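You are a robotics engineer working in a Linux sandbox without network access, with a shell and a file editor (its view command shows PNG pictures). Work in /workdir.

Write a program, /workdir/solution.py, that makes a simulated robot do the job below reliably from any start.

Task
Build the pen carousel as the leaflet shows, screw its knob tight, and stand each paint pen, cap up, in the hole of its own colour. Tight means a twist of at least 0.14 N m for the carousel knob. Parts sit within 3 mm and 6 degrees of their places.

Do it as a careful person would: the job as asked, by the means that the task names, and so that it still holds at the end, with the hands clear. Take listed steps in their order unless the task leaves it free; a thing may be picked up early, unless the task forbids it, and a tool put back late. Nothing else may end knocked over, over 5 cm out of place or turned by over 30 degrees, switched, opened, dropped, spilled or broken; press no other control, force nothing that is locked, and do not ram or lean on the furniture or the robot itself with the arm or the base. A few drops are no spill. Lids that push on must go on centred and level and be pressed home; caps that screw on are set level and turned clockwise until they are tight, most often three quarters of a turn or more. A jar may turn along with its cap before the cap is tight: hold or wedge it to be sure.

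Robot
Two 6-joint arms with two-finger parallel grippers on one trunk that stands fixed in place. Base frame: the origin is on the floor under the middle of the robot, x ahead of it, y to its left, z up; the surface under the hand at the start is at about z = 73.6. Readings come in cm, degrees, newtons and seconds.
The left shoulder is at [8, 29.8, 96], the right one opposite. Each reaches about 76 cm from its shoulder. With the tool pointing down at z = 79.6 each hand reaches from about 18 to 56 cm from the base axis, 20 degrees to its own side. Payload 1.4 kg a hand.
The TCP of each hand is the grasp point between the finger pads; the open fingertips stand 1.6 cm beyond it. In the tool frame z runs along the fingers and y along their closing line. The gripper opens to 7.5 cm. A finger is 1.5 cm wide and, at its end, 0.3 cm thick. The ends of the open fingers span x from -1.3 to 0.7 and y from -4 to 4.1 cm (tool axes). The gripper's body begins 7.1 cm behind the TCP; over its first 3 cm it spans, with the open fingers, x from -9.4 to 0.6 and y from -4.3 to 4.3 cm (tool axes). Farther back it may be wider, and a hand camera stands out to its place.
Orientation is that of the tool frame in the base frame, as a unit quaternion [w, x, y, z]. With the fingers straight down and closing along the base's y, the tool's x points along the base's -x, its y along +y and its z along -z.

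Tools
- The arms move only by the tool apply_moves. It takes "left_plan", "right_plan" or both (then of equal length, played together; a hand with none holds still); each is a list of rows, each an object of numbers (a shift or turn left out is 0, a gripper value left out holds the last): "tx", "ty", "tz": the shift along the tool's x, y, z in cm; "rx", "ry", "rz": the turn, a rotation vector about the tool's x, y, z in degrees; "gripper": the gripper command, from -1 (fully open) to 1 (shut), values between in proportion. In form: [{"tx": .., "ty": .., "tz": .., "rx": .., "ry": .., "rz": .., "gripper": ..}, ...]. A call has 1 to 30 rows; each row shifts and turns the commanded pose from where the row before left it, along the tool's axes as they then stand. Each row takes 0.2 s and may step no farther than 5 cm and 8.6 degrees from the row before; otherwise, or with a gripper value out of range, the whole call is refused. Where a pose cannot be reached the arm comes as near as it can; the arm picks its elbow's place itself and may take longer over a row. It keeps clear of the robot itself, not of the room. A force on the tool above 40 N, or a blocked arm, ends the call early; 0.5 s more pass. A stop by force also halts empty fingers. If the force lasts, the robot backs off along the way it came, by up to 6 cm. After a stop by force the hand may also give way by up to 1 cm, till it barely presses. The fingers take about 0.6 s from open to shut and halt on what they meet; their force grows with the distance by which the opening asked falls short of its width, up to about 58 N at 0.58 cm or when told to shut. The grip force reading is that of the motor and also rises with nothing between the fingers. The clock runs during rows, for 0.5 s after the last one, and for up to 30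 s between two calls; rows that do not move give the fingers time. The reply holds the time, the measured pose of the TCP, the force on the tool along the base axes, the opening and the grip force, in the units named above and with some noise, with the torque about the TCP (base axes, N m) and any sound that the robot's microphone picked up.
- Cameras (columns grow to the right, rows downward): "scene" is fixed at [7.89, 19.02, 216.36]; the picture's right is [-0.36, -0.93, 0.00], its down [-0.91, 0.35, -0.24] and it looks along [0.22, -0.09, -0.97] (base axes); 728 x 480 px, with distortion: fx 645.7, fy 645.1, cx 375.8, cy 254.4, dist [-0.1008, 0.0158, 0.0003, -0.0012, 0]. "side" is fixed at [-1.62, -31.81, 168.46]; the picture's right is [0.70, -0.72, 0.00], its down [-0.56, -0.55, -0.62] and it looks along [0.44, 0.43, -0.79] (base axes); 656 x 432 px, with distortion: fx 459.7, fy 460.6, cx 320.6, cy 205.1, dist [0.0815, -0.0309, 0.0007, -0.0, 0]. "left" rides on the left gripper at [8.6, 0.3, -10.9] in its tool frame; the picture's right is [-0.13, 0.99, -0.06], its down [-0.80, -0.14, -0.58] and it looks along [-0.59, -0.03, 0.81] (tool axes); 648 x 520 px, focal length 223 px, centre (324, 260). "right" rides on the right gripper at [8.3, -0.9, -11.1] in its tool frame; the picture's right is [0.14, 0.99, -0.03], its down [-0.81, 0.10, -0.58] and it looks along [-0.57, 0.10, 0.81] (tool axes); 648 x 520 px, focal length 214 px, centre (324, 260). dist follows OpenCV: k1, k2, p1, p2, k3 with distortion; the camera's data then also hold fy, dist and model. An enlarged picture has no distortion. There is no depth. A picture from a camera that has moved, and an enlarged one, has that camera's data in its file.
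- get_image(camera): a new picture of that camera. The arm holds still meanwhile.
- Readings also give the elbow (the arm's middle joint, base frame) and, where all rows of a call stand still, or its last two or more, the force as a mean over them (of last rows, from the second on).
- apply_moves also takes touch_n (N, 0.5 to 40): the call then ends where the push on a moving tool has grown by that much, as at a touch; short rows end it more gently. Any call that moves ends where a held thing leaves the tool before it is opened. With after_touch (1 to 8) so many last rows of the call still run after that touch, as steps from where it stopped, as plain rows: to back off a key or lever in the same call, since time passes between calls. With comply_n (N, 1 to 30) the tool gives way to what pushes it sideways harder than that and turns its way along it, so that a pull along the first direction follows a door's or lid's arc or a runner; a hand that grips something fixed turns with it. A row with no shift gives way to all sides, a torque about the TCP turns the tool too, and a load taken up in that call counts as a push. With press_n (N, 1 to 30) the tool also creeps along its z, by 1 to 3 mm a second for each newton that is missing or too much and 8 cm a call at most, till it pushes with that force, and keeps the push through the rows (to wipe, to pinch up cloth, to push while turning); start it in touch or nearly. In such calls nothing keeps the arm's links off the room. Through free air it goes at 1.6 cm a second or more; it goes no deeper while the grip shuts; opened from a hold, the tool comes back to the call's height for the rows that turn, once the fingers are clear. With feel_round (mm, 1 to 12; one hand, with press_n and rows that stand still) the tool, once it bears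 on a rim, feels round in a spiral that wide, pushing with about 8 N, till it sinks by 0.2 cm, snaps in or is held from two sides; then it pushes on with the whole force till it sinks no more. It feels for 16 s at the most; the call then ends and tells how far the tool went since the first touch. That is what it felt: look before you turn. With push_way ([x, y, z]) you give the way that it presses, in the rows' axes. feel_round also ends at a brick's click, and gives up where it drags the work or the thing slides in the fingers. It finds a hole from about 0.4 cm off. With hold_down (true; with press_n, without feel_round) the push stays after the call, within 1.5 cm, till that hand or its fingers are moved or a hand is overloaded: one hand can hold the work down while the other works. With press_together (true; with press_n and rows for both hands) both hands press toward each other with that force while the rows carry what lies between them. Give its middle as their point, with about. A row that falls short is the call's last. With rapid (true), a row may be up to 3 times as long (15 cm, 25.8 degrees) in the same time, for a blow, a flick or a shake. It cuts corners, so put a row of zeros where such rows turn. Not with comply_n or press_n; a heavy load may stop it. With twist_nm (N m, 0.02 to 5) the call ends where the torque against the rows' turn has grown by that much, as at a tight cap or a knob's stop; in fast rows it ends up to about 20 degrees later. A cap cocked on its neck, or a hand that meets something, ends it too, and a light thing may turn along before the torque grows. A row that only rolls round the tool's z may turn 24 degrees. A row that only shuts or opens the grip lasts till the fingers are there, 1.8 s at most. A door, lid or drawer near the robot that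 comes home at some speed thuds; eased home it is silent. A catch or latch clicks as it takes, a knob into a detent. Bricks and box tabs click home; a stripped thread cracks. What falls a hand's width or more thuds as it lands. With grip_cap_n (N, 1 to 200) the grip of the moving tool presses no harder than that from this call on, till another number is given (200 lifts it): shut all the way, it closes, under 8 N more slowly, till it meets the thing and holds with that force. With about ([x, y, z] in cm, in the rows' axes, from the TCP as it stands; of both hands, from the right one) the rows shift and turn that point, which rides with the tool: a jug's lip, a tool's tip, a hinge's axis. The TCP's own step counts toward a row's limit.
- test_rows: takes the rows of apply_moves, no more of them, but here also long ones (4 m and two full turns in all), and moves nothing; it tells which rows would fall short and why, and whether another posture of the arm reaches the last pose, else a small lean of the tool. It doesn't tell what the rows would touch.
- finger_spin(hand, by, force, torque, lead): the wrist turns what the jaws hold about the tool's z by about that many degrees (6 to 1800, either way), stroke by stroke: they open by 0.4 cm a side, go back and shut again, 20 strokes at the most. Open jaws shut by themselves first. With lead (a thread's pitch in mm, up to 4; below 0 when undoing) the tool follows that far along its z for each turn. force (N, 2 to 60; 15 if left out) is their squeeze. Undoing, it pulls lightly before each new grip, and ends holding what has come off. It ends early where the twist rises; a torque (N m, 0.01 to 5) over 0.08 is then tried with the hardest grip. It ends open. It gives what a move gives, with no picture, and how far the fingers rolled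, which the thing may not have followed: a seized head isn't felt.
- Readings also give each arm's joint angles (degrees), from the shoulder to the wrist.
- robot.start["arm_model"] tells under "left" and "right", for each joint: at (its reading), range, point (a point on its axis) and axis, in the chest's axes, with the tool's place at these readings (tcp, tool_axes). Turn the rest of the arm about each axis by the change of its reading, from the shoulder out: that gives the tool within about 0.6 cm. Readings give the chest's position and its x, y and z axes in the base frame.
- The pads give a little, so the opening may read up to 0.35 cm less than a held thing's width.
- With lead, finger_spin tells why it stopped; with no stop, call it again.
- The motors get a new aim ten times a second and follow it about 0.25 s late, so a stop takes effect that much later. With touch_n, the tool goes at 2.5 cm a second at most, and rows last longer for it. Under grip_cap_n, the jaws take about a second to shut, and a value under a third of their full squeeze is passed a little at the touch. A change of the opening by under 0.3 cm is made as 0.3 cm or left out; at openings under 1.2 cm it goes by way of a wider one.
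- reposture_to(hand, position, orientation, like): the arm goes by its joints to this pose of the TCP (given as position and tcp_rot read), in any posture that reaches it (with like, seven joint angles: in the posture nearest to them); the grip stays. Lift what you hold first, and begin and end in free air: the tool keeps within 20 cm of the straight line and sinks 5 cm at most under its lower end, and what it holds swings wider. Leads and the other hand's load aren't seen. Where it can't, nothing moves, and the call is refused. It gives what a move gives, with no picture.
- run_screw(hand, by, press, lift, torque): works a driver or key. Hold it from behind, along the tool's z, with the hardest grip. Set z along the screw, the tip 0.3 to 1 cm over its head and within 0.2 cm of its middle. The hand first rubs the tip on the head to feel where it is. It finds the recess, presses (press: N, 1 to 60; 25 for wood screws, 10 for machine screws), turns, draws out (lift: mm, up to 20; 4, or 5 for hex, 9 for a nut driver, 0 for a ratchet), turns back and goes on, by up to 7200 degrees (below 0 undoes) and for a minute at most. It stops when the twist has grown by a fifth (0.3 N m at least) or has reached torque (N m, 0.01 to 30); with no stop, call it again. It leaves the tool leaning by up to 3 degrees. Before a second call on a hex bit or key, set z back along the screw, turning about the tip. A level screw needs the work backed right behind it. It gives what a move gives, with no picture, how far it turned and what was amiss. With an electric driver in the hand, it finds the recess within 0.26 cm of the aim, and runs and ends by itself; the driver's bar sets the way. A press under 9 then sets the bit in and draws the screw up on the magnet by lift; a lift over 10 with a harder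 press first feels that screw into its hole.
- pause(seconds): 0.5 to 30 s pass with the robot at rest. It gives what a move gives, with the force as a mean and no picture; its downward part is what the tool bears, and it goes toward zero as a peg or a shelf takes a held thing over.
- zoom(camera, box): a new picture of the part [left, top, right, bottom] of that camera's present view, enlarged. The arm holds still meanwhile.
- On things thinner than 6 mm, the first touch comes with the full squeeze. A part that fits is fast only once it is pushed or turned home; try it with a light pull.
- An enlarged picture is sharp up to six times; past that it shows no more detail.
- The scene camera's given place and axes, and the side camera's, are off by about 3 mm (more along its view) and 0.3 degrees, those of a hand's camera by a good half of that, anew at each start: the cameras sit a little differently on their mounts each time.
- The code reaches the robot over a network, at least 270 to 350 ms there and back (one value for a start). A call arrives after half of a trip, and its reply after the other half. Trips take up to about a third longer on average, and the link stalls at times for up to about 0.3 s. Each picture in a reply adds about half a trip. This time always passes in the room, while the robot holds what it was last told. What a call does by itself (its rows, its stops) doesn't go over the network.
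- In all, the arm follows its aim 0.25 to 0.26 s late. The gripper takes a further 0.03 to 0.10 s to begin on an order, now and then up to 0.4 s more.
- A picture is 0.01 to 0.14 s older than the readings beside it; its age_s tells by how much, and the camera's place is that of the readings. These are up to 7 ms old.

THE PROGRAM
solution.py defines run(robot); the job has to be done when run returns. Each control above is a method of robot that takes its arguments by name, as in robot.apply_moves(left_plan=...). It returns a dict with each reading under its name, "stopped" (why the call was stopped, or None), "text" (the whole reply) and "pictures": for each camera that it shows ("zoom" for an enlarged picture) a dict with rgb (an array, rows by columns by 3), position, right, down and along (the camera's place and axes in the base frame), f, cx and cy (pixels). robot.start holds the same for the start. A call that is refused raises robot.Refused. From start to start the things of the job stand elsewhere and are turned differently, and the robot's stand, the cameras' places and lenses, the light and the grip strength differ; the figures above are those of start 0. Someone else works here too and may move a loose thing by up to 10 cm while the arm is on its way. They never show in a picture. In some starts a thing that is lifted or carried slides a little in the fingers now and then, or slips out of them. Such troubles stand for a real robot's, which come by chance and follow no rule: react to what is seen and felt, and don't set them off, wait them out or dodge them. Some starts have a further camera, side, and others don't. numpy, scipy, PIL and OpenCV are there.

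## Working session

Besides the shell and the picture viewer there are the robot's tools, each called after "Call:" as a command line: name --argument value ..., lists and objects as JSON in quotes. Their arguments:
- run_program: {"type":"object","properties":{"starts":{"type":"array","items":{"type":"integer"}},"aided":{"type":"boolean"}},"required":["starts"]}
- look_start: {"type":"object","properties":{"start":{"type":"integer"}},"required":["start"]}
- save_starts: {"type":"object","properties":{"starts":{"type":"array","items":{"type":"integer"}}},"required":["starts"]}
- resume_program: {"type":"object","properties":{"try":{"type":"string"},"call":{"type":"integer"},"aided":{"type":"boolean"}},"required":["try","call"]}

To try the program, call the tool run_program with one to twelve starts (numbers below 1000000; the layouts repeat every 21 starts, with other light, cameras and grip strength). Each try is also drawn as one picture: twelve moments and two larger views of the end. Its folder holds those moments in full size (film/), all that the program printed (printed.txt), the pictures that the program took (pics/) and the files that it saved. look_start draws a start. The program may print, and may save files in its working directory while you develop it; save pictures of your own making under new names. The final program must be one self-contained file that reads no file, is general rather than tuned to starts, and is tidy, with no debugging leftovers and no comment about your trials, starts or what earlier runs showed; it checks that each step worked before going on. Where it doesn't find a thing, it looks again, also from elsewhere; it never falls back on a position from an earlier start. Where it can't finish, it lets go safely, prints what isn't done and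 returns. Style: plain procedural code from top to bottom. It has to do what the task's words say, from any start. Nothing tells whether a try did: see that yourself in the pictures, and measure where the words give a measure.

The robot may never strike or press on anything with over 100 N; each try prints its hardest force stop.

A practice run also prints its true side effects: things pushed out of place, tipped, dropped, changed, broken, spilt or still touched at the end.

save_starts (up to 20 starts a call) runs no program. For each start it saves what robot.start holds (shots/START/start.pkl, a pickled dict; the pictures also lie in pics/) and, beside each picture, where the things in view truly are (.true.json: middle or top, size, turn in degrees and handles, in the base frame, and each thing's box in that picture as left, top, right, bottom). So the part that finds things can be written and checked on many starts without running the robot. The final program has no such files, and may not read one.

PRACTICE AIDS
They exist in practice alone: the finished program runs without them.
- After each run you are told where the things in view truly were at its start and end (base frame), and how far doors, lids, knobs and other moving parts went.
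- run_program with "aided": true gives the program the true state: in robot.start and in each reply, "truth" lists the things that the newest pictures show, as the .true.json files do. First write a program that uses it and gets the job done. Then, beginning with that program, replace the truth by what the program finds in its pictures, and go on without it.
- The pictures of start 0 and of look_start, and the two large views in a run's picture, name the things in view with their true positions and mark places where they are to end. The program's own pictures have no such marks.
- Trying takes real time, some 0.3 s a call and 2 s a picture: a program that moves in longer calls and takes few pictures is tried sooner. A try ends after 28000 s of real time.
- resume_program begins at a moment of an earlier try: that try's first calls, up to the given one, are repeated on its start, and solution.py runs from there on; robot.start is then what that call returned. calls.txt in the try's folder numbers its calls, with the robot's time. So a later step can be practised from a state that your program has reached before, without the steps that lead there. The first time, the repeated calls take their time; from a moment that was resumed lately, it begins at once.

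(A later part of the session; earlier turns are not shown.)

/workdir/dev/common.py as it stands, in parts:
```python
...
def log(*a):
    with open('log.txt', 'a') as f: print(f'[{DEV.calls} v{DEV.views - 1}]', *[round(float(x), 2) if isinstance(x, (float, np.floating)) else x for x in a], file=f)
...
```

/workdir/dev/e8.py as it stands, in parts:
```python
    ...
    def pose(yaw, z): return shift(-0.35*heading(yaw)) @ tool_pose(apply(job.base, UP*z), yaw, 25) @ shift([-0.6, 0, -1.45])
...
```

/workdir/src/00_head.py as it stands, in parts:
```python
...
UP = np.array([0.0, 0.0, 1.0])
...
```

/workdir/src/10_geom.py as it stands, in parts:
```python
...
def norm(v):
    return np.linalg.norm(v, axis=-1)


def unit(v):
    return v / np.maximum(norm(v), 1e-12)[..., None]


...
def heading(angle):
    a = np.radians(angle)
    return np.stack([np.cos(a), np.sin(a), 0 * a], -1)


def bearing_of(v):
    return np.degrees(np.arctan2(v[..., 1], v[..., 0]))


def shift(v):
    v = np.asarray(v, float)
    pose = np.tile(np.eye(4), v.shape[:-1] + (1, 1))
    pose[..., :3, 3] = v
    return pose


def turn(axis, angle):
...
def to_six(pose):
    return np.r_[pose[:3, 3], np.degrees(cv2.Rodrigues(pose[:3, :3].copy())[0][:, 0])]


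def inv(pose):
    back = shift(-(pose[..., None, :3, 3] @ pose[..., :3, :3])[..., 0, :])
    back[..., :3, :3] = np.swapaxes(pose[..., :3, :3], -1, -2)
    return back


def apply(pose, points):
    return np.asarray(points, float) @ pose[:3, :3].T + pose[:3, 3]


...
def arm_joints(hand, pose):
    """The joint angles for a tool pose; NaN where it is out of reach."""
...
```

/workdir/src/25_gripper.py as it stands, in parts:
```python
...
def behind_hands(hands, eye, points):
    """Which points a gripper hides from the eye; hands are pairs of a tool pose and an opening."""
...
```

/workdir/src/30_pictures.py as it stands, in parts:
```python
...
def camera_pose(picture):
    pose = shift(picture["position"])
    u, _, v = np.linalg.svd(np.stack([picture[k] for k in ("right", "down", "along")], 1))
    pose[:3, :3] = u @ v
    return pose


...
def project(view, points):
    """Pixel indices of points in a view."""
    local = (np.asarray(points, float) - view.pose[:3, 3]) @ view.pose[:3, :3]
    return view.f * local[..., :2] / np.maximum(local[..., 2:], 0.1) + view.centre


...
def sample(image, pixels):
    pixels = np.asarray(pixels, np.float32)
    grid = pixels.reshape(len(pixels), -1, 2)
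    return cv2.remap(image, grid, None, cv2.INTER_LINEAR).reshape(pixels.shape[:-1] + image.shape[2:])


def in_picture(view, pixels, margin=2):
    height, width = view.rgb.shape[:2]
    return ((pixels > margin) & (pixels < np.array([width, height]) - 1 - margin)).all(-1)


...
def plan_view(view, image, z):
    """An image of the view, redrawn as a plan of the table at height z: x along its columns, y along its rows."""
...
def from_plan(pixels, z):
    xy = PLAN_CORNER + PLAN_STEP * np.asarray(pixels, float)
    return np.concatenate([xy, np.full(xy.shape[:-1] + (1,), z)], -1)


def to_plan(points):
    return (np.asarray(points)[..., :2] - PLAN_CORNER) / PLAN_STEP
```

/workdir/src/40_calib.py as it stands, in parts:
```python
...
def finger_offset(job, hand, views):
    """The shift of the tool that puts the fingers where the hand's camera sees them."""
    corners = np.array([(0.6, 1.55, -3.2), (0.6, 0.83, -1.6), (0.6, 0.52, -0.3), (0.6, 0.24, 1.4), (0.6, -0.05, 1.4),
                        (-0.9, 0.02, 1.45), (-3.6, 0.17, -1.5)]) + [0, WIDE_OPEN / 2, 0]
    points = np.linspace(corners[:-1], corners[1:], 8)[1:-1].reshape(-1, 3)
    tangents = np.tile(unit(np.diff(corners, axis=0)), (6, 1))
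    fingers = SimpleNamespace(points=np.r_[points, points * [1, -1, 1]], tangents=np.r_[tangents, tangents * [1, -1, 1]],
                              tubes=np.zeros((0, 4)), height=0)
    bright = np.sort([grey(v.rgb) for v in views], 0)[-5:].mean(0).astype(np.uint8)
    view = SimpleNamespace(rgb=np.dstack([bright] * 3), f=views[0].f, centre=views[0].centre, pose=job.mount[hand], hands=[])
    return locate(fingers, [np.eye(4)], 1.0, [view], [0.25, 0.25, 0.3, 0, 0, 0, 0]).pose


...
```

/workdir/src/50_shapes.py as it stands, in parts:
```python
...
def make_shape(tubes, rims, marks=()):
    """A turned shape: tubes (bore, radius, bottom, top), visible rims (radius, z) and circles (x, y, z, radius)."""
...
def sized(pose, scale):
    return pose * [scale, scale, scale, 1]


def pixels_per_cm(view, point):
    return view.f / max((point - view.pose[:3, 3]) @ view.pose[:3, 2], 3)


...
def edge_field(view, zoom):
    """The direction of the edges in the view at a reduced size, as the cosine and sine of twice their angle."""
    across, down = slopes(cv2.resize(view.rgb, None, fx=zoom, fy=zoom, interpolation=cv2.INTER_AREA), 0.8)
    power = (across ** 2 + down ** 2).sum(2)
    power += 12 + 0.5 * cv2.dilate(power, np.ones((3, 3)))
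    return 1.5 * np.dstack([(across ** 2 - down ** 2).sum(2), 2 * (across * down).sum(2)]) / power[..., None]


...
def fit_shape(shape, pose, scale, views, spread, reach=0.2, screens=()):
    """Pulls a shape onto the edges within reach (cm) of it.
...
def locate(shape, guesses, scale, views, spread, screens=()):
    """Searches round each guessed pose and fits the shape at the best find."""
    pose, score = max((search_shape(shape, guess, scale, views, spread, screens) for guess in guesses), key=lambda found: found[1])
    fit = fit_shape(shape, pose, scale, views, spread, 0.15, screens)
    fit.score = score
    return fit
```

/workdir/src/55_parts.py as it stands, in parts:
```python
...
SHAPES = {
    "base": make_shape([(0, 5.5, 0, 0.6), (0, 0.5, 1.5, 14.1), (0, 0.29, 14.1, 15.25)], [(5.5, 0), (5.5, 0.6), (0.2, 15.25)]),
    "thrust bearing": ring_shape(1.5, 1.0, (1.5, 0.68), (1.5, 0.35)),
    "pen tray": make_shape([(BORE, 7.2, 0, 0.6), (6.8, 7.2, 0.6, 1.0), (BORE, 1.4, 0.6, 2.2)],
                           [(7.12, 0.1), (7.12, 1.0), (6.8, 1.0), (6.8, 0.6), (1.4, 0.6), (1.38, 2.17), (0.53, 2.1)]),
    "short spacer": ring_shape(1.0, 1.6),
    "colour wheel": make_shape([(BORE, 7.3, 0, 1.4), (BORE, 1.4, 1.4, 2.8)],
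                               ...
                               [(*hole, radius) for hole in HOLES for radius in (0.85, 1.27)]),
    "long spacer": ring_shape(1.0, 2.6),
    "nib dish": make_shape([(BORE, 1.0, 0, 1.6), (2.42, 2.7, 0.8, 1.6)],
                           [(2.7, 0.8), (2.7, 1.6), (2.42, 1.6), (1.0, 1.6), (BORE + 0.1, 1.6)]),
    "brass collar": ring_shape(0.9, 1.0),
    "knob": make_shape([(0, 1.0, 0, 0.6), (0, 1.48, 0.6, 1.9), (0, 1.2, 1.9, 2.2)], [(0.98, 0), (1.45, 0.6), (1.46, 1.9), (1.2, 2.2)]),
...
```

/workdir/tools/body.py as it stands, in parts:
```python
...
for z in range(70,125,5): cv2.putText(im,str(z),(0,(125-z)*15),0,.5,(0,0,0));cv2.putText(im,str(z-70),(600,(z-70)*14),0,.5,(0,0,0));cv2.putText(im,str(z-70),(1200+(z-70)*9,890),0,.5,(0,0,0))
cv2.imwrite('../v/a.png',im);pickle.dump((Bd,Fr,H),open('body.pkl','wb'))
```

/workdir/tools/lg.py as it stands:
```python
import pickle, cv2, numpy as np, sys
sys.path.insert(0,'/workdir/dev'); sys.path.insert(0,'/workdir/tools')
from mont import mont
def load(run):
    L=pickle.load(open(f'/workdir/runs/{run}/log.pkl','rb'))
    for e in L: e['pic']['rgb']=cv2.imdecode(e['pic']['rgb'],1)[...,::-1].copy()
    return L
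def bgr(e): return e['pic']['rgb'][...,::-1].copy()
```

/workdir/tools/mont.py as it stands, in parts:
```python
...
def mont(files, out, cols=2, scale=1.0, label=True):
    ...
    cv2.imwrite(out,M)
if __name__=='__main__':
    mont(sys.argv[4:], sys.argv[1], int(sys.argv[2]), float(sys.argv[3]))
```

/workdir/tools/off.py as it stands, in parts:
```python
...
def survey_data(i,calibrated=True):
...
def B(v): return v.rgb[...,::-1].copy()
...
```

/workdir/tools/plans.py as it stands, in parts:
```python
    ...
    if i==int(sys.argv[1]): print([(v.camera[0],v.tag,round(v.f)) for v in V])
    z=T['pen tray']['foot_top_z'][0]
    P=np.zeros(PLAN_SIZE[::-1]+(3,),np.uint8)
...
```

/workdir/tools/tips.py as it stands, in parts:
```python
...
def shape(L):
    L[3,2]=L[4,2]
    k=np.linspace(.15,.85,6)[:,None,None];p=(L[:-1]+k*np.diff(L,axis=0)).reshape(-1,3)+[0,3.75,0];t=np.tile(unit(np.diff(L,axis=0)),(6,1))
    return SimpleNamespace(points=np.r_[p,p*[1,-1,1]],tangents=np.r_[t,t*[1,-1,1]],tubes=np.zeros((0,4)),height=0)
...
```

```bash
cd /workdir/tools; cat > body3.py <<'E'
from off import *
from scipy.optimize import least_squares
Bd,Fr,H=pickle.load(open('body.pkl','rb'))
K=int(sys.argv[1])
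def dist(x,P,full=False):
    S=x[:3*K].reshape(K,3);C=(P[:,None]@np.c_[S[:,0],0*S[:,0],S[:,1],np.ones(K)][...,None])[...,:3,0]
    bx,by,z0,z1,r,zt,sx=x[3*K:]
    C[...,1]=abs(C[...,1])
    q=np.stack([C[...,0]-bx,C[...,1]-by,abs(C[...,2]-(z0+z1)/2)-(z1-z0)/2],-1)
    d1=norm(np.maximum(q,0))+np.minimum(q.max(-1),0)
    d2=norm(C-np.stack([0*C[...,0]+sx,0*C[...,0]+30,np.clip(C[...,2],z1,zt)],-1))-r
    d=np.c_[d1-S[:,2],d2-S[:,2]]
    return d if full else d.min(1)
x0=np.r_[np.array([8.6,-12.4,2.5, -1,-3,6, -4.4,-10,6.5, -4.4,-17,5, 4,-12,2.5])[:3*K],15,42,81,85,5,98,6]
f=lambda x:np.r_[dist(x,Bd),np.minimum(dist(x,Fr),0),.05*(x-x0)]
s=least_squares(f,x0,loss='soft_l1',f_scale=.4);print(s.x)
d=dist(s.x,Bd,1);print(np.percentile(d.min(1),[0,1,5,25,50,75,95,99,100]),np.bincount(d.argmin(1)),np.sort(dist(s.x,Fr))[:10])
for i in np.argsort(-d.min(1))[:8]: print(d[i].min().round(1),H[i],Bd[i][:3,3],arm_joints(H[i],Bd[i]))
E
python3 body3.py 3; python3 body3.py 4
```

```text
[  8.83 -11.63   1.88  -2.    -1.6    5.15  -3.94  -6.74   7.26  16.27  42.34  79.02  85.01   6.15  95.04   6.14]
[-2.22 -1.84 -1.25 -0.35  0.06  0.58  1.18  1.61  6.47] [114 117 105  78   5  22] [-1.92 -1.77 -1.67 -1.33 -1.29 -1.15 -1.12 -0.99 -0.99 -0.97]
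6.5 right [14.89 10.   97.27] [ 95.51   6.27  29.61 -80.77 -58.52 -40.56]
5.1 right [16.43 -4.2  95.37] [  96.72    4.05   30.66  -21.75  -65.56 -104.18]
4.9 left [12.29 -4.4  93.52] [-97.96  -2.31  40.95 -74.17  51.48  47.62]
4.4 left [12.68 -1.68 92.02] [-94.55   3.8   30.11 -46.88  46.48  72.38]
1.6 right [ 17.73 -29.72  93.2 ] [ -1.97 -34.04  48.36 -22.29  -3.08 -21.01]
1.6 right [ 25.27 -24.48  86.11] [ 33.81 -36.15  72.87 -68.93 -30.82 -39.13]
1.5 right [ 26.83 -27.37  97.52] [ 32.51 -54.    60.08 -53.56 -40.   -30.51]
1.5 left [ 26.8   34.05 102.32] [-16.75 -61.36  57.16 -55.36  41.73  21.36]
[  8.85 -11.63   1.85  -2.01  -1.59   5.13  -3.93  -6.67   7.22  -2.97 -20.25   4.57  16.3   42.37  79.37  85.01   6.18  95.03   6.14]
[-2.18 -1.81 -1.26 -0.36  0.07  0.58  1.18  1.62  6.48] [113 117 104   2  78   5  22] [-1.91 -1.77 -1.63 -1.33 -1.29 -1.15 -1.14 -1.01 -0.98 -0.96]
6.5 right [14.89 10.   97.27] [ 95.51   6.27  29.61 -80.77 -58.52 -40.56]
5.1 right [16.43 -4.2  95.37] [  96.72    4.05   30.66  -21.75  -65.56 -104.18]
4.9 left [12.29 -4.4  93.52] [-97.96  -2.31  40.95 -74.17  51.48  47.62]
4.4 left [12.68 -1.68 92.02] [-94.55   3.8   30.11 -46.88  46.48  72.38]
1.6 right [ 17.73 -29.72  93.2 ] [ -1.97 -34.04  48.36 -22.29  -3.08 -21.01]
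1.6 right [ 25.27 -24.48  86.11] [ 33.81 -36.15  72.87 -68.93 -30.82 -39.13]
1.5 right [ 26.83 -27.37  97.52] [ 32.51 -54.    60.08 -53.56 -40.   -30.51]
1.5 left [ 26.8   34.05 102.32] [-16.75 -61.36  57.16 -55.36  41.73  21.36]
```

```bash
cd /workdir/tools; cat > body3.py <<'E'
from off import *
from scipy.optimize import least_squares
Bd,Fr,H=pickle.load(open('body.pkl','rb'))
K=int(sys.argv[1])
def dist(x,P,full=False):
    S=x[:4*K].reshape(K,4);S=np.r_[S,S*[1,-1,1,1]];C=(P[:,None]@np.c_[S[:,:3],np.ones(2*K)][...,None])[...,:3,0]
    bx,by,z0,z1,r,zt,sx=x[4*K:]
    C[...,1]=abs(C[...,1])
    q=np.stack([C[...,0]-bx,C[...,1]-by,abs(C[...,2]-(z0+z1)/2)-(z1-z0)/2],-1)
    d1=norm(np.maximum(q,0))+np.minimum(q.max(-1),0)
    d2=norm(C-np.stack([0*C[...,0]+sx,0*C[...,0]+30,np.clip(C[...,2],z1,zt)],-1))-r
    d=np.c_[d1-S[:,3],d2-S[:,3]]
    return d if full else d.min(1)
x0=np.r_[np.array([8.6,0,-12.4,2.5, -1,3,-1,4, -4.4,1,-8,6.5, -5,3,-4,4, -4.4,0,-17,5])[:4*K],16,42,80,85,6,95,6]
f=lambda x:np.r_[dist(x,Bd),np.minimum(dist(x,Fr),0),.05*(x-x0)]
s=least_squares(f,x0,loss='soft_l1',f_scale=.3,max_nfev=60);print(s.x[:4*K].reshape(K,4),s.x[4*K:])
d=dist(s.x,Bd,1);print(np.percentile(d.min(1),[0,1,5,25,50,75,95,99,100]),np.bincount(d.argmin(1)),np.sort(dist(s.x,Fr))[:10]);print([np.median(a) for a in np.array_split(d.min(1),6)])
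E
python3 body3.py 3; python3 body3.py 4
```

```text
[[  9.16  -0.25 -12.13   1.96]
 [ -0.24   3.39   0.36   2.43]
 [ -2.73   2.58  -5.57   5.51]] [15.54 41.9  77.44 85.11  5.85 95.15  5.74]
[-1.86 -1.22 -0.77 -0.25  0.01  0.4   1.42  2.86  6.17] [76 41 56 38 54 73 40  3 14 36  2  8] [-1.61 -1.22 -1.21 -1.11 -1.01 -1.   -0.92 -0.78 -0.66 -0.55]
[np.float64(-0.03246790914225173), np.float64(0.15033205697776675), np.float64(-0.049964524590503046), np.float64(0.0089335679215381), np.float64(0.016508548691781755), np.float64(-0.005814396631497631)]
[[  9.27   0.26 -12.28   1.79]
 [ -0.38   3.44   0.13   2.47]
 [ -6.64   2.56  -7.01   5.26]
 [ -0.69   4.7   -5.18   2.91]] [15.51 42.18 77.22 85.32  5.98 95.16  5.68]
[-1.88 -1.24 -0.62 -0.22  0.01  0.33  1.09  2.18  6.09] [66 43 13 40 48 57 24 46 36  3  0 15 41  2  0  7] [-1.56 -1.05 -0.96 -0.91 -0.85 -0.81 -0.78 -0.68 -0.52 -0.51]
[np.float64(-0.021528168082281862), np.float64(0.1238553061335288), np.float64(-0.03873994162358929), np.float64(-0.014125546070534512), np.float64(0.02634624879528502), np.float64(0.019657128231031162)]
```

```bash
cd /workdir; grep -E "down|turn 0|held|knob" runs/013_start0/log.txt | head -24; cd tools; cat > t1.py <<'E'
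from off import *
def whole(i):
    L=pickle.load(open(f'/workdir/runs/S{i}/log.pkl','rb'));c=L[0]['pic'];rgb=cv2.imdecode(c['rgb'],1)[...,::-1].copy()
    K=np.array([[c['f'],0,c['cx']],[0,c['f'],c['cy']],[0,0,1]])
    return SimpleNamespace(camera='scene',rgb=cv2.undistort(rgb,K,np.array(c.get('dist',[0]*5),float)),pose=camera_pose(c),f=c['f'],centre=np.array([c['cx'],c['cy']])-.5,hands=[]),{t['name']:t for t in L[0]['truth']}
def votes(field,r):
    n=int(r)+3;y,x=np.mgrid[-n:n+1,-n:n+1];w=np.exp(-(np.hypot(x,y)-r)**2/.5);a=2*np.arctan2(y,x)
    return sum(cv2.filter2D(field[...,k],-1,np.float32(w*f(a)/w.sum())) for k,f in enumerate((np.cos,np.sin)))
def peaks(s,n,r):
    s=s.copy();o=[]
    for _ in range(n):
        _,v,_,p=cv2.minMaxLoc(s);o.append((v,np.array(p)));cv2.circle(s,p,int(r),-9,-1)
    return o
if __name__=='__main__':
  for i in range(21,41):
    v,T=whole(i);f=edge_field(SimpleNamespace(rgb=plan_view(v,v.rgb,76)),.4)
    s=np.max([votes(f,7.25*k/.25) for k in np.arange(.9,1.11,.025)],0);b=np.max([votes(f,5.5*k/.25) for k in np.arange(.9,1.11,.03)],0)
    print(i,[(round(a,2),*from_plan(p/.4,0)[:2].round().tolist()) for a,p in peaks(s,3,30)],[(round(a,2),*from_plan(p/.4,0)[:2].round().tolist()) for a,p in peaks(b,2,30)],T['pen tray']['centre'][:2],T['pen tray'].get('size'))
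E
python3 t1.py
```

```text
[257 v3] held [ 0.1  -0.05 -0.02  0.07  0.09 -2.15] [0.84] 0.72 [0.04 0.04 0.03 0.44 0.21 1.44 0.  ] grip [-0.04  0.02  2.15] ([46.3, 10.8, 94.0], 0, 66.0, [93.2, 94.8])
[295 v14] held [-0.05  0.05 -0.09 -0.15  0.13  0.99] [0.65] 0.54 [0.06 0.04 0.07 1.2  0.53 1.11 0.  ] grip [0.41 0.   2.29] ([45.6, 11.0, 93.6], 1, 169.0, [93.1, 94.1])
[313 v21] knob at [ 29.53 -18.49  74.49  -0.03   0.6   -0.  ] [0.49 0.47] 0.57 None
[321 v22] held [ 0.09 -0.06  0.37  0.2  -0.33  2.88] [0.48] 0.38 [0.06 0.04 0.06 0.87 0.4  1.3  0.  ] grip [0.08 0.01 2.19] None
[332 v24] checkpoint knob cpu 1.94 wall 142.63
[334 v24] down [-0.09  0.03  0.19] [0.38, -0.26, -0.11]
[336 v24] down [-0.04  0.1   0.16] [-0.46, 0.07, -0.11]
[338 v24] down [-0.01  0.08  0.14] [-0.16, -0.3, 0.3]
[340 v24] down [-0.05  0.06 -0.04] [0.04, -0.27, -0.56]
[342 v24] down [-0.05  0.06 -0.04] [-0.28, -0.24, 1.18]
[344 v24] down [-0.05  0.05 -0.04] [-0.69, 0.05, 1.11]
[346 v24] down [-0.02  0.09 -0.05] [-0.43, 0.16, 2.3]
[348 v24] down [-0.01  0.09 -0.05] [-1.18, 0.04, 2.97]
[351 v26] turn 0 0 True [-0.   -0.03 -0.05] [-1.7, 0.8, 2.3] [-0.01, 0.02, 0.08]
[352 v26] turn 0 1 True [-0.02 -0.08 -0.08] [-1.0, 1.3, 2.3] [-0.03, 0.21, 0.03]
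21 [(0.84, 51.0, 28.0), (0.78, 47.0, -6.0), (0.51, 44.0, 10.0)] [(0.85, 45.0, 10.0), (0.45, 69.0, 12.0)] [51.8, 28.0] [14.4, 14.4, 2.2]
22 [(0.86, 50.0, 18.0), (0.78, 57.0, -17.0), (0.53, 49.0, 2.0)] [(0.86, 49.0, 2.0), (0.43, 46.0, 34.0)] [50.8, 17.6] [14.4, 14.4, 2.2]
23 [(0.78, 46.0, 10.0), (0.77, 45.0, 44.0), (0.69, 39.0, 26.0)] [(0.82, 40.0, 26.0), (0.42, 34.0, 58.0)] [45.9, 44.1] [15.2, 15.2, 2.3]
24 [(0.85, 53.0, 5.0), (0.8, 47.0, 37.0), (0.6, 45.0, 20.0)] [(0.78, 46.0, 20.0), (0.45, 42.0, 54.0)] [53.3, 5.3] [15.4, 15.4, 2.3]
25 [(0.84, 54.0, 25.0), (0.77, 54.0, -6.0), (0.38, 53.0, -20.0)] [(0.82, 52.0, 9.0), (0.62, 54.0, 24.0)] [54.7, 25.5] [13.4, 13.4, 2.0]
26 [(0.74, 49.0, -22.0), (0.72, 60.0, 9.0), (0.57, 48.0, -4.0)] [(0.84, 49.0, -4.0), (0.42, 58.0, 7.0)] [60.5, 9.6] [14.6, 14.6, 2.2]
27 [(0.87, 48.0, 18.0), (0.76, 54.0, -16.0), (0.42, 57.0, -32.0)] [(0.85, 48.0, 1.0), (0.51, 48.0, 19.0)] [48.0, 18.6] [13.6, 13.6, 2.1]
28 [(0.83, 51.0, 2.0), (0.75, 44.0, 36.0), (0.51, 44.0, 18.0)] [(0.86, 44.0, 18.0), (0.44, 64.0, 38.0)] [50.7, 2.0] [13.9, 13.9, 2.1]
29 [(0.81, 49.0, -14.0), (0.73, 51.0, 20.0), (0.43, 46.0, 2.0)] [(0.8, 46.0, 2.0), (0.44, 66.0, 15.0)] [49.5, -14.1] [13.8, 13.8, 2.1]
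30 [(0.81, 54.0, 18.0), (0.74, 56.0, -14.0), (0.54, 48.0, 4.0)] [(0.79, 48.0, 5.0), (0.46, 72.0, 6.0)] [53.8, 18.0] [15.2, 15.2, 2.3]
31 [(0.85, 46.0, -4.0), (0.7, 54.0, 28.0), (0.43, 46.0, 13.0)] [(0.86, 46.0, 13.0), (0.5, 46.0, -5.0)] [46.5, -4.6] [13.7, 13.7, 2.1]
32 [(0.84, 54.0, -18.0), (0.75, 50.0, 16.0), (0.52, 48.0, -2.0)] [(0.85, 48.0, -2.0), (0.41, 56.0, -16.0)] [54.5, -17.3] [14.9, 14.9, 2.3]
33 [(0.83, 56.0, 18.0), (0.74, 54.0, -13.0), (0.48, 49.0, 4.0)] [(0.85, 49.0, 4.0), (0.45, 56.0, 16.0)] [55.6, 17.6] [13.9, 13.9, 2.1]
34 [(0.86, 50.0, -11.0), (0.71, 56.0, 20.0), (0.45, 51.0, -28.0)] [(0.79, 50.0, 6.0), (0.49, 50.0, -11.0)] [50.9, -10.5] [13.8, 13.8, 2.1]
35 [(0.84, 53.0, 18.0), (0.77, 51.0, -17.0), (0.61, 48.0, 1.0)] [(0.8, 48.0, 2.0), (0.43, 50.0, 18.0)] [53.1, 17.8] [14.8, 14.8, 2.2]
36 [(0.81, 56.0, 24.0), (0.79, 46.0, -10.0), (0.41, 50.0, 6.0)] [(0.75, 49.0, 6.0), (0.41, 67.0, 0.0)] [55.7, 24.5] [14.7, 14.7, 2.2]
37 [(0.87, 48.0, 18.0), (0.77, 42.0, 48.0), (0.6, 41.0, 32.0)] [(0.82, 42.0, 32.0), (0.44, 50.0, 17.0)] [48.0, 17.7] [15.5, 15.5, 2.3]
38 [(0.88, 53.0, 16.0), (0.77, 52.0, -16.0), (0.48, 50.0, 31.0)] [(0.86, 48.0, 0.0), (0.51, 52.0, 16.0)] [53.0, 16.5] [13.7, 13.7, 2.1]
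39 [(0.89, 52.0, -22.0), (0.79, 52.0, 10.0), (0.47, 49.0, -7.0)] [(0.8, 49.0, -7.0), (0.48, 52.0, -22.0)] [52.0, -21.5] [13.9, 13.9, 2.1]
40 [(0.86, 50.0, 30.0), (0.73, 50.0, -4.0), (0.55, 46.0, 12.0)] [(0.83, 46.0, 12.0), (0.47, 52.0, 28.0)] [49.3, 29.4] [14.2, 14.2, 2.2]
```

```bash
cd /workdir/tools; cat > t2.py <<'E'
from off import *
from t1 import whole,votes,peaks
def crop(view, point, radius):
    middle, half = project(view, point), radius * pixels_per_cm(view, point) * 1.3 + 6
    low = np.maximum(middle - half, 0).astype(int); high = (middle + half).astype(int)
    return SimpleNamespace(**{**vars(view), 'rgb': view.rgb[low[1]:high[1], low[0]:high[0]].copy(), 'centre': view.centre - low})
def best_views(V,p,r,n):
    vs=[v for v in V if in_picture(v,project(v,p),r*.6*pixels_per_cm(v,p)) and not behind_hands(v.hands,v.pose[:3,3],p[None])[0]]
    vs.sort(key=lambda v:-v.f/norm(v.pose[:3,3]-p));return [crop(v,p,r) for v in vs[:n]]
R={}
for i in range(21,41):
    v,T=whole(i);job,V,T=survey_data(i);V=[v for v in V if v.tag in('tile','cal') or (v.tag=='base' and v.camera!='scene')];t=time.time()
    P=cv2.resize(plan_view(v,v.rgb,76),None,fx=.4,fy=.4,interpolation=cv2.INTER_AREA);f=edge_field(SimpleNamespace(rgb=P),1)
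    b=np.max([votes(f,5.5*k/.25) for k in np.arange(.9,1.11,.03)],0);pb=peaks(b,1,30)[0][1]
    S=np.array([votes(f,7.25*k/.25) for k in np.arange(.9,1.11,.025)]);s=S.max(0);cv2.circle(s,pb.tolist(),40,-9,-1)
    two=[p for a,p in peaks(s,2,40)];sc=np.mean([.9+.025*S[:,p[1],p[0]].argmax() for p in two])
    two.sort(key=lambda p:sample(P,p+16*heading(np.arange(0,360,10))[:,:2]).std(0).sum())
    out=[];F={}
    for n,p in zip(('pen tray','base'),(two[0],pb)):
        c=from_plan((p+.5)/.4-.5,75.2);vs=best_views(V,c+UP*(1 if n!='base' else 6),9,8)
        g=locate(SHAPES[n],[shift(c)],sc,vs,[.6,.6,.6,.3,.3,0,.02]);g=fit_shape(SHAPES[n],g.pose,g.scale,vs,[.3,.3,.3,1,1,0,.02]);F[n]=g;sc=g.scale if n!='base' else sc
        out+=[to_six(g.pose)[:5],round(g.scale/(T['pen tray']['size'][0]/14.4),3),g.found.mean().round(2)]
    print(i,*out,round(F['pen tray'].pose[2,3]-T['pen tray']['foot_top_z'][0],2),round(time.time()-t,1));R[i]=(F,sc,from_plan((two[1]+.5)/.4-.5,75.2))
pickle.dump(R,open('big.pkl','wb'))
E
python3 t2.py
```

```text
21 [51.35 27.96 74.94  0.14  0.35] 1.0 0.7 [46.03 10.46 75.18  0.02  0.39] 0.991 0.77 0.14 0.9
22 [50.25 17.64 74.54 -0.    0.2 ] 1.001 0.78 [49.3   1.64 74.78 -0.06  0.38] 0.994 0.78 0.24 0.9
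23 [45.59 43.96 74.43  0.04  0.26] 1.0 0.76 [40.22 26.47 74.63 -0.01  0.41] 0.994 0.77 0.13 0.9
24 [53.4   5.33 74.94 -0.07 -0.16] 1.001 0.78 [46.15 19.77 75.12  0.02  0.02] 0.995 0.76 0.54 1.0
25 [53.91 25.27 74.7  -0.03  0.16] 1.006 0.77 [51.69  9.41 74.89 -0.02  0.29] 1.0 0.74 0.4 0.9
26 [59.66  9.22 75.05 -0.25  0.14] 1.007 0.73 [49.28 -3.44 75.33 -0.25  0.26] 1.0 0.81 0.05 0.9
27 [47.76 18.41 74.91  0.12  0.49] 1.001 0.69 [47.91  1.38 75.17 -0.03  0.52] 0.992 0.74 0.31 0.9
28 [49.83  1.85 76.48 -0.24  0.4 ] 0.999 0.76 [43.8  17.97 76.73 -0.04  0.53] 0.99 0.78 0.38 0.9
29 [ 48.8  -13.89  74.39  -0.14   0.55] 1.003 0.73 [45.42  1.29 74.63  0.05  0.64] 0.996 0.76 -0.21 0.9
30 [54.04 18.29 74.86  0.16  0.35] 1.002 0.75 [48.64  4.26 75.12  0.08  0.4 ] 0.994 0.78 -0.54 0.9
31 [46.66 -4.6  75.08  0.04  0.16] 1.003 0.73 [46.51 12.97 75.34  0.15  0.36] 0.997 0.75 -0.22 0.9
32 [ 54.56 -17.47  74.47  -0.29   0.28] 1.004 0.74 [48.97 -2.03 74.66 -0.18  0.25] 0.997 0.78 -0.13 0.9
33 [55.92 17.56 75.38 -0.06 -0.03] 0.999 0.74 [49.03  3.67 75.59 -0.04  0.1 ] 0.993 0.78 0.28 0.9
34 [ 50.87 -10.4   74.23  -0.03   0.19] 1.004 0.74 [50.64  6.22 74.47 -0.05  0.36] 0.997 0.77 -0.07 0.9
35 [52.4  17.63 74.67 -0.21  0.34] 1.004 0.77 [48.03  1.35 75.03 -0.25  0.47] 0.996 0.77 -0.43 0.9
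36 [55.08 24.03 74.35  0.01  0.34] 1.003 0.79 [49.05  6.16 74.62 -0.01  0.51] 0.997 0.77 -0.35 0.9
37 [47.48 17.73 74.27 -0.42  0.43] 1.005 0.76 [41.86 32.15 74.48 -0.32  0.56] 0.997 0.75 -0.03 0.9
38 [53.12 16.25 74.42  0.22  0.17] 1.003 0.74 [47.72  0.7  74.61  0.13  0.33] 0.997 0.76 -0.08 0.9
39 [ 51.88 -21.7   75.2   -0.01   0.44] 1.005 0.75 [49.48 -7.27 75.46  0.1   0.6 ] 0.998 0.76 0.1 0.9
40 [49.3  29.39 76.21  0.01  0.18] 1.002 0.75 [46.29 12.26 76.42 -0.01  0.22] 0.996 0.79 0.21 0.9
```

```bash
cd /workdir/tools; cat > t3.py <<'E'
from off import *
from t1 import whole
R=pickle.load(open('big.pkl','rb'));ims=[]
for i in range(21,37):
    v,T=whole(i);job,V,T=survey_data(i);F,sc,w=R[i];u=F['pen tray'].pose[:3,3]-w;u*=np.sign(u[1])
    P=sized(shift(F['base'].pose[:3,3])@turn('z',bearing_of(u)-90),sc)
    Y,X=np.meshgrid(np.arange(50,-50,-1/4.7),np.arange(28,-28,-1/4.7));im=sample(B(v),project(v,apply(P,np.dstack([X,Y,0*X]))))
    for x in range(-20,30,10):
        for y in range(-40,50,10): cv2.circle(im,(int((50-y)*4.7),int((28-x)*4.7)),1,(0,0,255),-1)
    cv2.putText(im,f'{i%21} {sc:.2f}',(5,20),0,.6,(0,0,255),2);ims.append(im)
mont(ims,'../v/a.png',4,1)
E
python3 t3.py
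```

```text
(no output)
```

View /workdir/v/a.png

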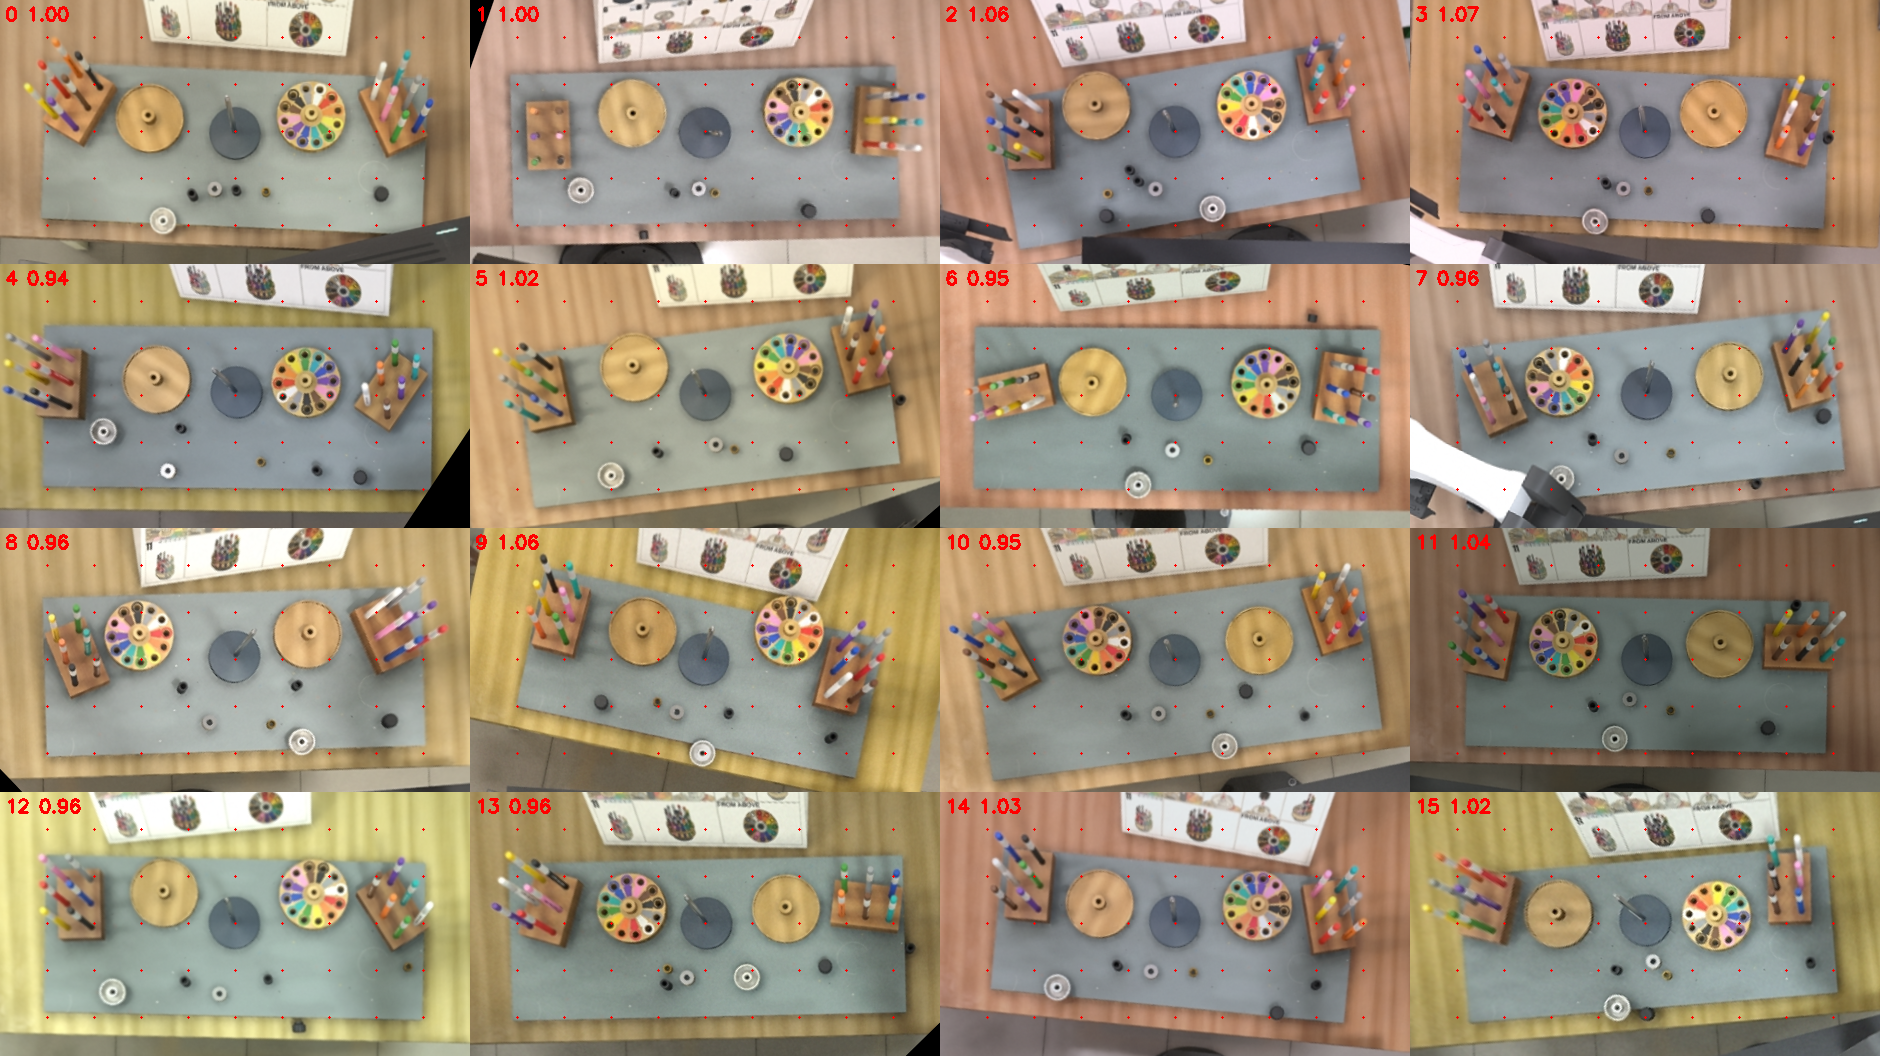

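```bash
cd /workdir; python3 - <<'E'
s=open('src/55_parts.py').read()
s=s.replace('make_shape([(0, 5.5, 0, 0.6), (0, 0.5, 1.5, 14.1), (0, 0.29, 14.1, 15.25)], [(5.5, 0), (5.5, 0.6), (0.2, 15.25)])','make_shape([(0, 5.47, 0.2, 0.8), (0, 0.5, 1.6, 14.3), (0, 0.29, 14.3, 15.4)], [(5.47, 0.2), (5.47, 0.8), (0.2, 15.4)])')
open('src/55_parts.py','w').write(s)
E
cd tools; cat > t4.py <<'E'
from off import *
from t1 import whole,votes,peaks
def box_shape(length, width, z):
    corners = np.array([(1, 1, 0), (-1, 1, 0), (-1, -1, 0), (1, -1, 0), (1, 1, 0)]) * [length / 2, width / 2, 0] + z * UP
    return SimpleNamespace(points=np.linspace(corners[:-1], corners[1:], 62,axis=1)[:,1:-1].reshape(-1, 3), tangents=np.repeat(unit(np.diff(corners, axis=0)), 60,0), tubes=np.zeros((0, 4)), height=0)
R=pickle.load(open('big.pkl','rb'));C={}
for i in range(21,41):
    v,T=whole(i);job,V,T=survey_data(i);F,sc,w=R[i];v.pose=V[0].pose;z=F['pen tray'].pose[2,3];b=np.r_[F['base'].pose[:2,3],z];t=time.time()
    m=locate(box_shape(33,82,0),[shift(b)@turn('z',a)@shift([-2.5,0,0]) for a in range(-42,43,6)],1.,[v],[.5,.5,.01,.01,.01,1.6,0]);t=time.time()-t
    tiles=[q for q in V if q.tag=='tile'];E=[]
    sh=box_shape(33,82,0)
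    for k in range(4):
        s=SimpleNamespace(**{**vars(sh),'points':sh.points[60*k:60*k+60],'tangents':sh.tangents[60*k:60*k+60]});f=locate(s,[m.pose],1.,[v],[.4,.4,0,0,0,0,0]);E.append((inv(m.pose)@f.pose)[1-k%2,3])
    print(i,round(m.score,2),m.found,apply(inv(m.pose),b),to_six(m.pose)[5].round(1),82+E[0]-E[2],33+E[3]-E[1],round(t,2))
    d=F['pen tray'].pose[:3,3]-np.r_[T['pen tray']['centre'][:2],T['pen tray']['foot_top_z'][0]]
    G=apply(m.pose,np.array([(x,y,0) for x in range(-15,16) for y in range(-40,41)]))
    for n in ('thrust bearing','short spacer','long spacer','nib dish','brass collar'):
        p=np.r_[T[n]['centre'][:2],T[n]['foot_top_z'][1]]+d
        q=min(tiles,key=lambda q:norm(project(q,p)/q.rgb.shape[1::-1]-.5));P=plan_view(q,q.rgb,p[2]);c=to_plan(p).astype(int);P=P[c[1]-50:c[1]+51,c[0]-50:c[0]+51]
        s=votes(edge_field(SimpleNamespace(rgb=P),1),SHAPES[n].radius*sc*10);a,u=peaks(s[42:59,42:59],1,1)[0]
        col=sample(P,u+42+SHAPES[n].radius*sc*8*heading(np.arange(0,360,10))[:,:2]);U=project(q,G);mat=np.median(sample(q.rgb,U[in_picture(q,U)]),0)
        l=np.log(np.median(col,0)/mat);C.setdefault(n,[]).append([a,l.mean(),l[0]-l[2],l[1]-(l[0]+l[2])/2])
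for n in C: print(n);print(np.array(C[n]).T)
E
python3 t4.py
```

```text
21 0.6 [0.59] [3.06 0.48 0.01] -9.7 81.23934131172993 33.34584277643293 1.29
22 0.64 [0.59] [ 2.44 -0.02 -0.01] 12.9 82.45167365801203 32.33225371615873 1.11
23 0.38 [0.34] [ 3.47  0.99 -0.  ] 11.1 80.46948703838841 33.82463275745446 1.12
24 0.45 [0.45] [ 3.36  0.72 -0.01] 9.1 83.4410846210407 33.7370775651023 1.09
25 0.61 [0.53] [ 3.32 -1.2  -0.01] 0.5 82.13323701957036 32.121165844971486 1.1
26 0.55 [0.46] [ 3.19  0.11 -0.02] -11.6 81.21822278893048 33.513598209708135 1.13
27 0.73 [0.59] [ 3.01 -0.05  0.01] 9.2 81.7467177327398 32.6254331515919 1.05
28 0.57 [0.56] [ 2.9  -0.85  0.01] 14.8 81.81875126247436 32.9340131288307 1.12
29 0.52 [0.41] [ 2.69 -0.85  0.01] -2.6 82.08410532184072 32.545231230382676 1.11
30 0.53 [0.37] [ 3.35 -0.69  0.01] -9.0 82.20068686920834 32.017685592276536 1.14
31 0.64 [0.53] [2.79 0.   0.02] -4.8 81.01843861144593 32.7387943299115 1.08
32 0.49 [0.42] [ 3.23  0.1  -0.02] 6.8 81.05050170678801 33.514039198994084 1.09
33 0.6 [0.45] [ 3.1  -0.93  0.02] -4.9 81.72937037578784 32.22108939068982 1.12
34 0.62 [0.55] [ 3.29  0.51 -0.01] -7.9 81.01795431551953 32.260062414785736 1.11
35 0.49 [0.38] [ 3.44 -0.78 -0.02] -7.6 82.2702555739406 32.61596686000044 1.1
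36 0.58 [0.51] [ 3.24  0.49 -0.  ] -9.8 80.91814140660583 32.14831733782535 1.09
37 0.47 [0.34] [ 3.33  0.65 -0.  ] 14.0 80.8985084051381 32.183770599725136 1.1
38 0.65 [0.54] [ 2.83 -0.53 -0.02] 0.4 80.20755590133575 33.33005737004787 1.11
39 0.67 [0.7] [ 3.45 -0.03  0.02] -4.8 82.00548610065053 32.98240367290387 1.11
40 0.79 [0.81] [ 2.93  0.02 -0.01] -0.6 81.92883151464139 33.21131457673936 1.11
thrust bearing
[[ 0.86  0.87  0.86  0.86  0.84  0.85  0.89  0.75  0.77  0.79  0.82  0.83  0.89  0.88  0.86  0.86  0.85  0.86  0.8   0.84]
 [ 0.13  0.29  0.19  0.2   0.56  0.09  0.41 -0.06 -0.    0.06  0.09  0.04  0.21  0.25  0.21  0.38 -0.    0.21  0.09  0.06]
 [-0.01  0.01  0.01  0.01  0.02  0.02  0.01  0.06  0.01  0.03  0.03  0.03  0.03  0.03 -0.01  0.02 -0.02  0.02 -0.    0.04]
 [-0.05 -0.03 -0.05 -0.07 -0.04 -0.03 -0.05 -0.03 -0.04 -0.03 -0.04 -0.06 -0.04 -0.06 -0.06 -0.04 -0.05 -0.04 -0.04 -0.05]]
short spacer
[[ 0.76  0.58  0.71  0.66  0.69  0.76  0.64  0.71  0.71  0.72  0.73  0.68  0.72  0.67  0.71  0.71  0.69  0.72  0.72  0.68]
 [-1.25 -1.03 -0.63 -0.68 -0.42 -0.8  -0.69 -0.83 -0.74 -1.03 -0.99 -0.85 -0.94 -0.72 -1.16 -0.47 -0.83 -0.8  -1.1  -0.68]
 [-0.01  0.07 -0.03 -0.14 -0.   -0.   -0.05 -0.01 -0.04 -0.04  0.   -0.12 -0.05 -0.08 -0.    0.   -0.06  0.06 -0.05 -0.05]
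 [-0.01 -0.05 -0.04 -0.01 -0.06 -0.03 -0.02 -0.05 -0.04 -0.02 -0.02 -0.08 -0.03 -0.08 -0.02 -0.05 -0.03 -0.03 -0.03 -0.02]]
long spacer
[[ 0.73  0.73  0.71  0.73  0.76  0.73  0.71  0.72  0.68  0.72  0.73  0.69  0.74  0.71  0.73  0.69  0.76  0.74  0.74  0.73]
 [-0.68 -0.97 -1.03 -0.59 -0.82 -0.54 -1.11 -0.78 -0.68 -0.99 -0.7  -0.99 -0.58 -0.56 -0.63 -0.85 -0.77 -1.04 -0.85 -0.61]
 [-0.02  0.01 -0.08 -0.05 -0.02 -0.   -0.02  0.01 -0.03 -0.    0.01 -0.07 -0.01 -0.01 -0.04  0.01 -0.07  0.   -0.05  0.  ]
 [-0.05 -0.02 -0.02 -0.05 -0.01 -0.05 -0.01 -0.03 -0.04 -0.05 -0.04 -0.02 -0.04 -0.05 -0.06  0.01 -0.06 -0.02 -0.02 -0.04]]
nib dish
[[ 0.29  0.88  0.87  0.45  0.89  0.9   0.84  0.16  0.86  0.85  0.88  0.85  0.89  0.87  0.88  0.87  0.91  0.85  0.8   0.87]
 [ -inf  0.12  0.1  -0.09  0.01  0.06  0.21 -0.61  0.13  0.14 -0.03  0.12  0.06  0.13  0.1   0.08  0.23  0.03  0.19  0.08]
 [  nan  0.01  0.08  0.07  0.12  0.1   0.12  0.02  0.08  0.06  0.15  0.08  0.1   0.07  0.07  0.09  0.15  0.12  0.06  0.13]
 [  nan -0.04 -0.03 -0.05 -0.03 -0.02 -0.04 -0.02 -0.02 -0.02 -0.01 -0.04 -0.03 -0.03 -0.03 -0.02 -0.   -0.01 -0.03 -0.02]]
brass collar
[[ 0.8   0.73  0.82  0.86  0.78  0.81  0.8   0.79  0.77  0.82  0.87  0.85  0.82  0.76  0.85  0.75  0.88  0.76  0.8   0.87]
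 [-0.71 -0.09 -0.02 -0.39 -0.13 -0.35 -0.04 -0.72 -0.57 -0.38 -0.51 -0.56 -0.36 -0.17 -0.47 -0.03 -0.46 -0.   -0.5  -0.48]
 [ 1.22  0.75  0.98  1.22  1.02  0.99  1.12  0.95  1.08  1.04  1.26  1.26  1.01  1.05  1.15  0.76  1.16  0.93  0.95  1.23]
 [ 0.35  0.17  0.23  0.28  0.23  0.22  0.28  0.23  0.27  0.19  0.32  0.3   0.23  0.23  0.28  0.17  0.3   0.25  0.26  0.28]]/workdir/tools/t4.py:22: RuntimeWarning: divide by zero encountered in log
  l=np.log(np.median(col,0)/mat);C.setdefault(n,[]).append([a,l.mean(),l[0]-l[2],l[1]-(l[0]+l[2])/2])
/workdir/tools/t4.py:22: RuntimeWarning: invalid value encountered in scalar subtract
  l=np.log(np.median(col,0)/mat);C.setdefault(n,[]).append([a,l.mean(),l[0]-l[2],l[1]-(l[0]+l[2])/2])
```

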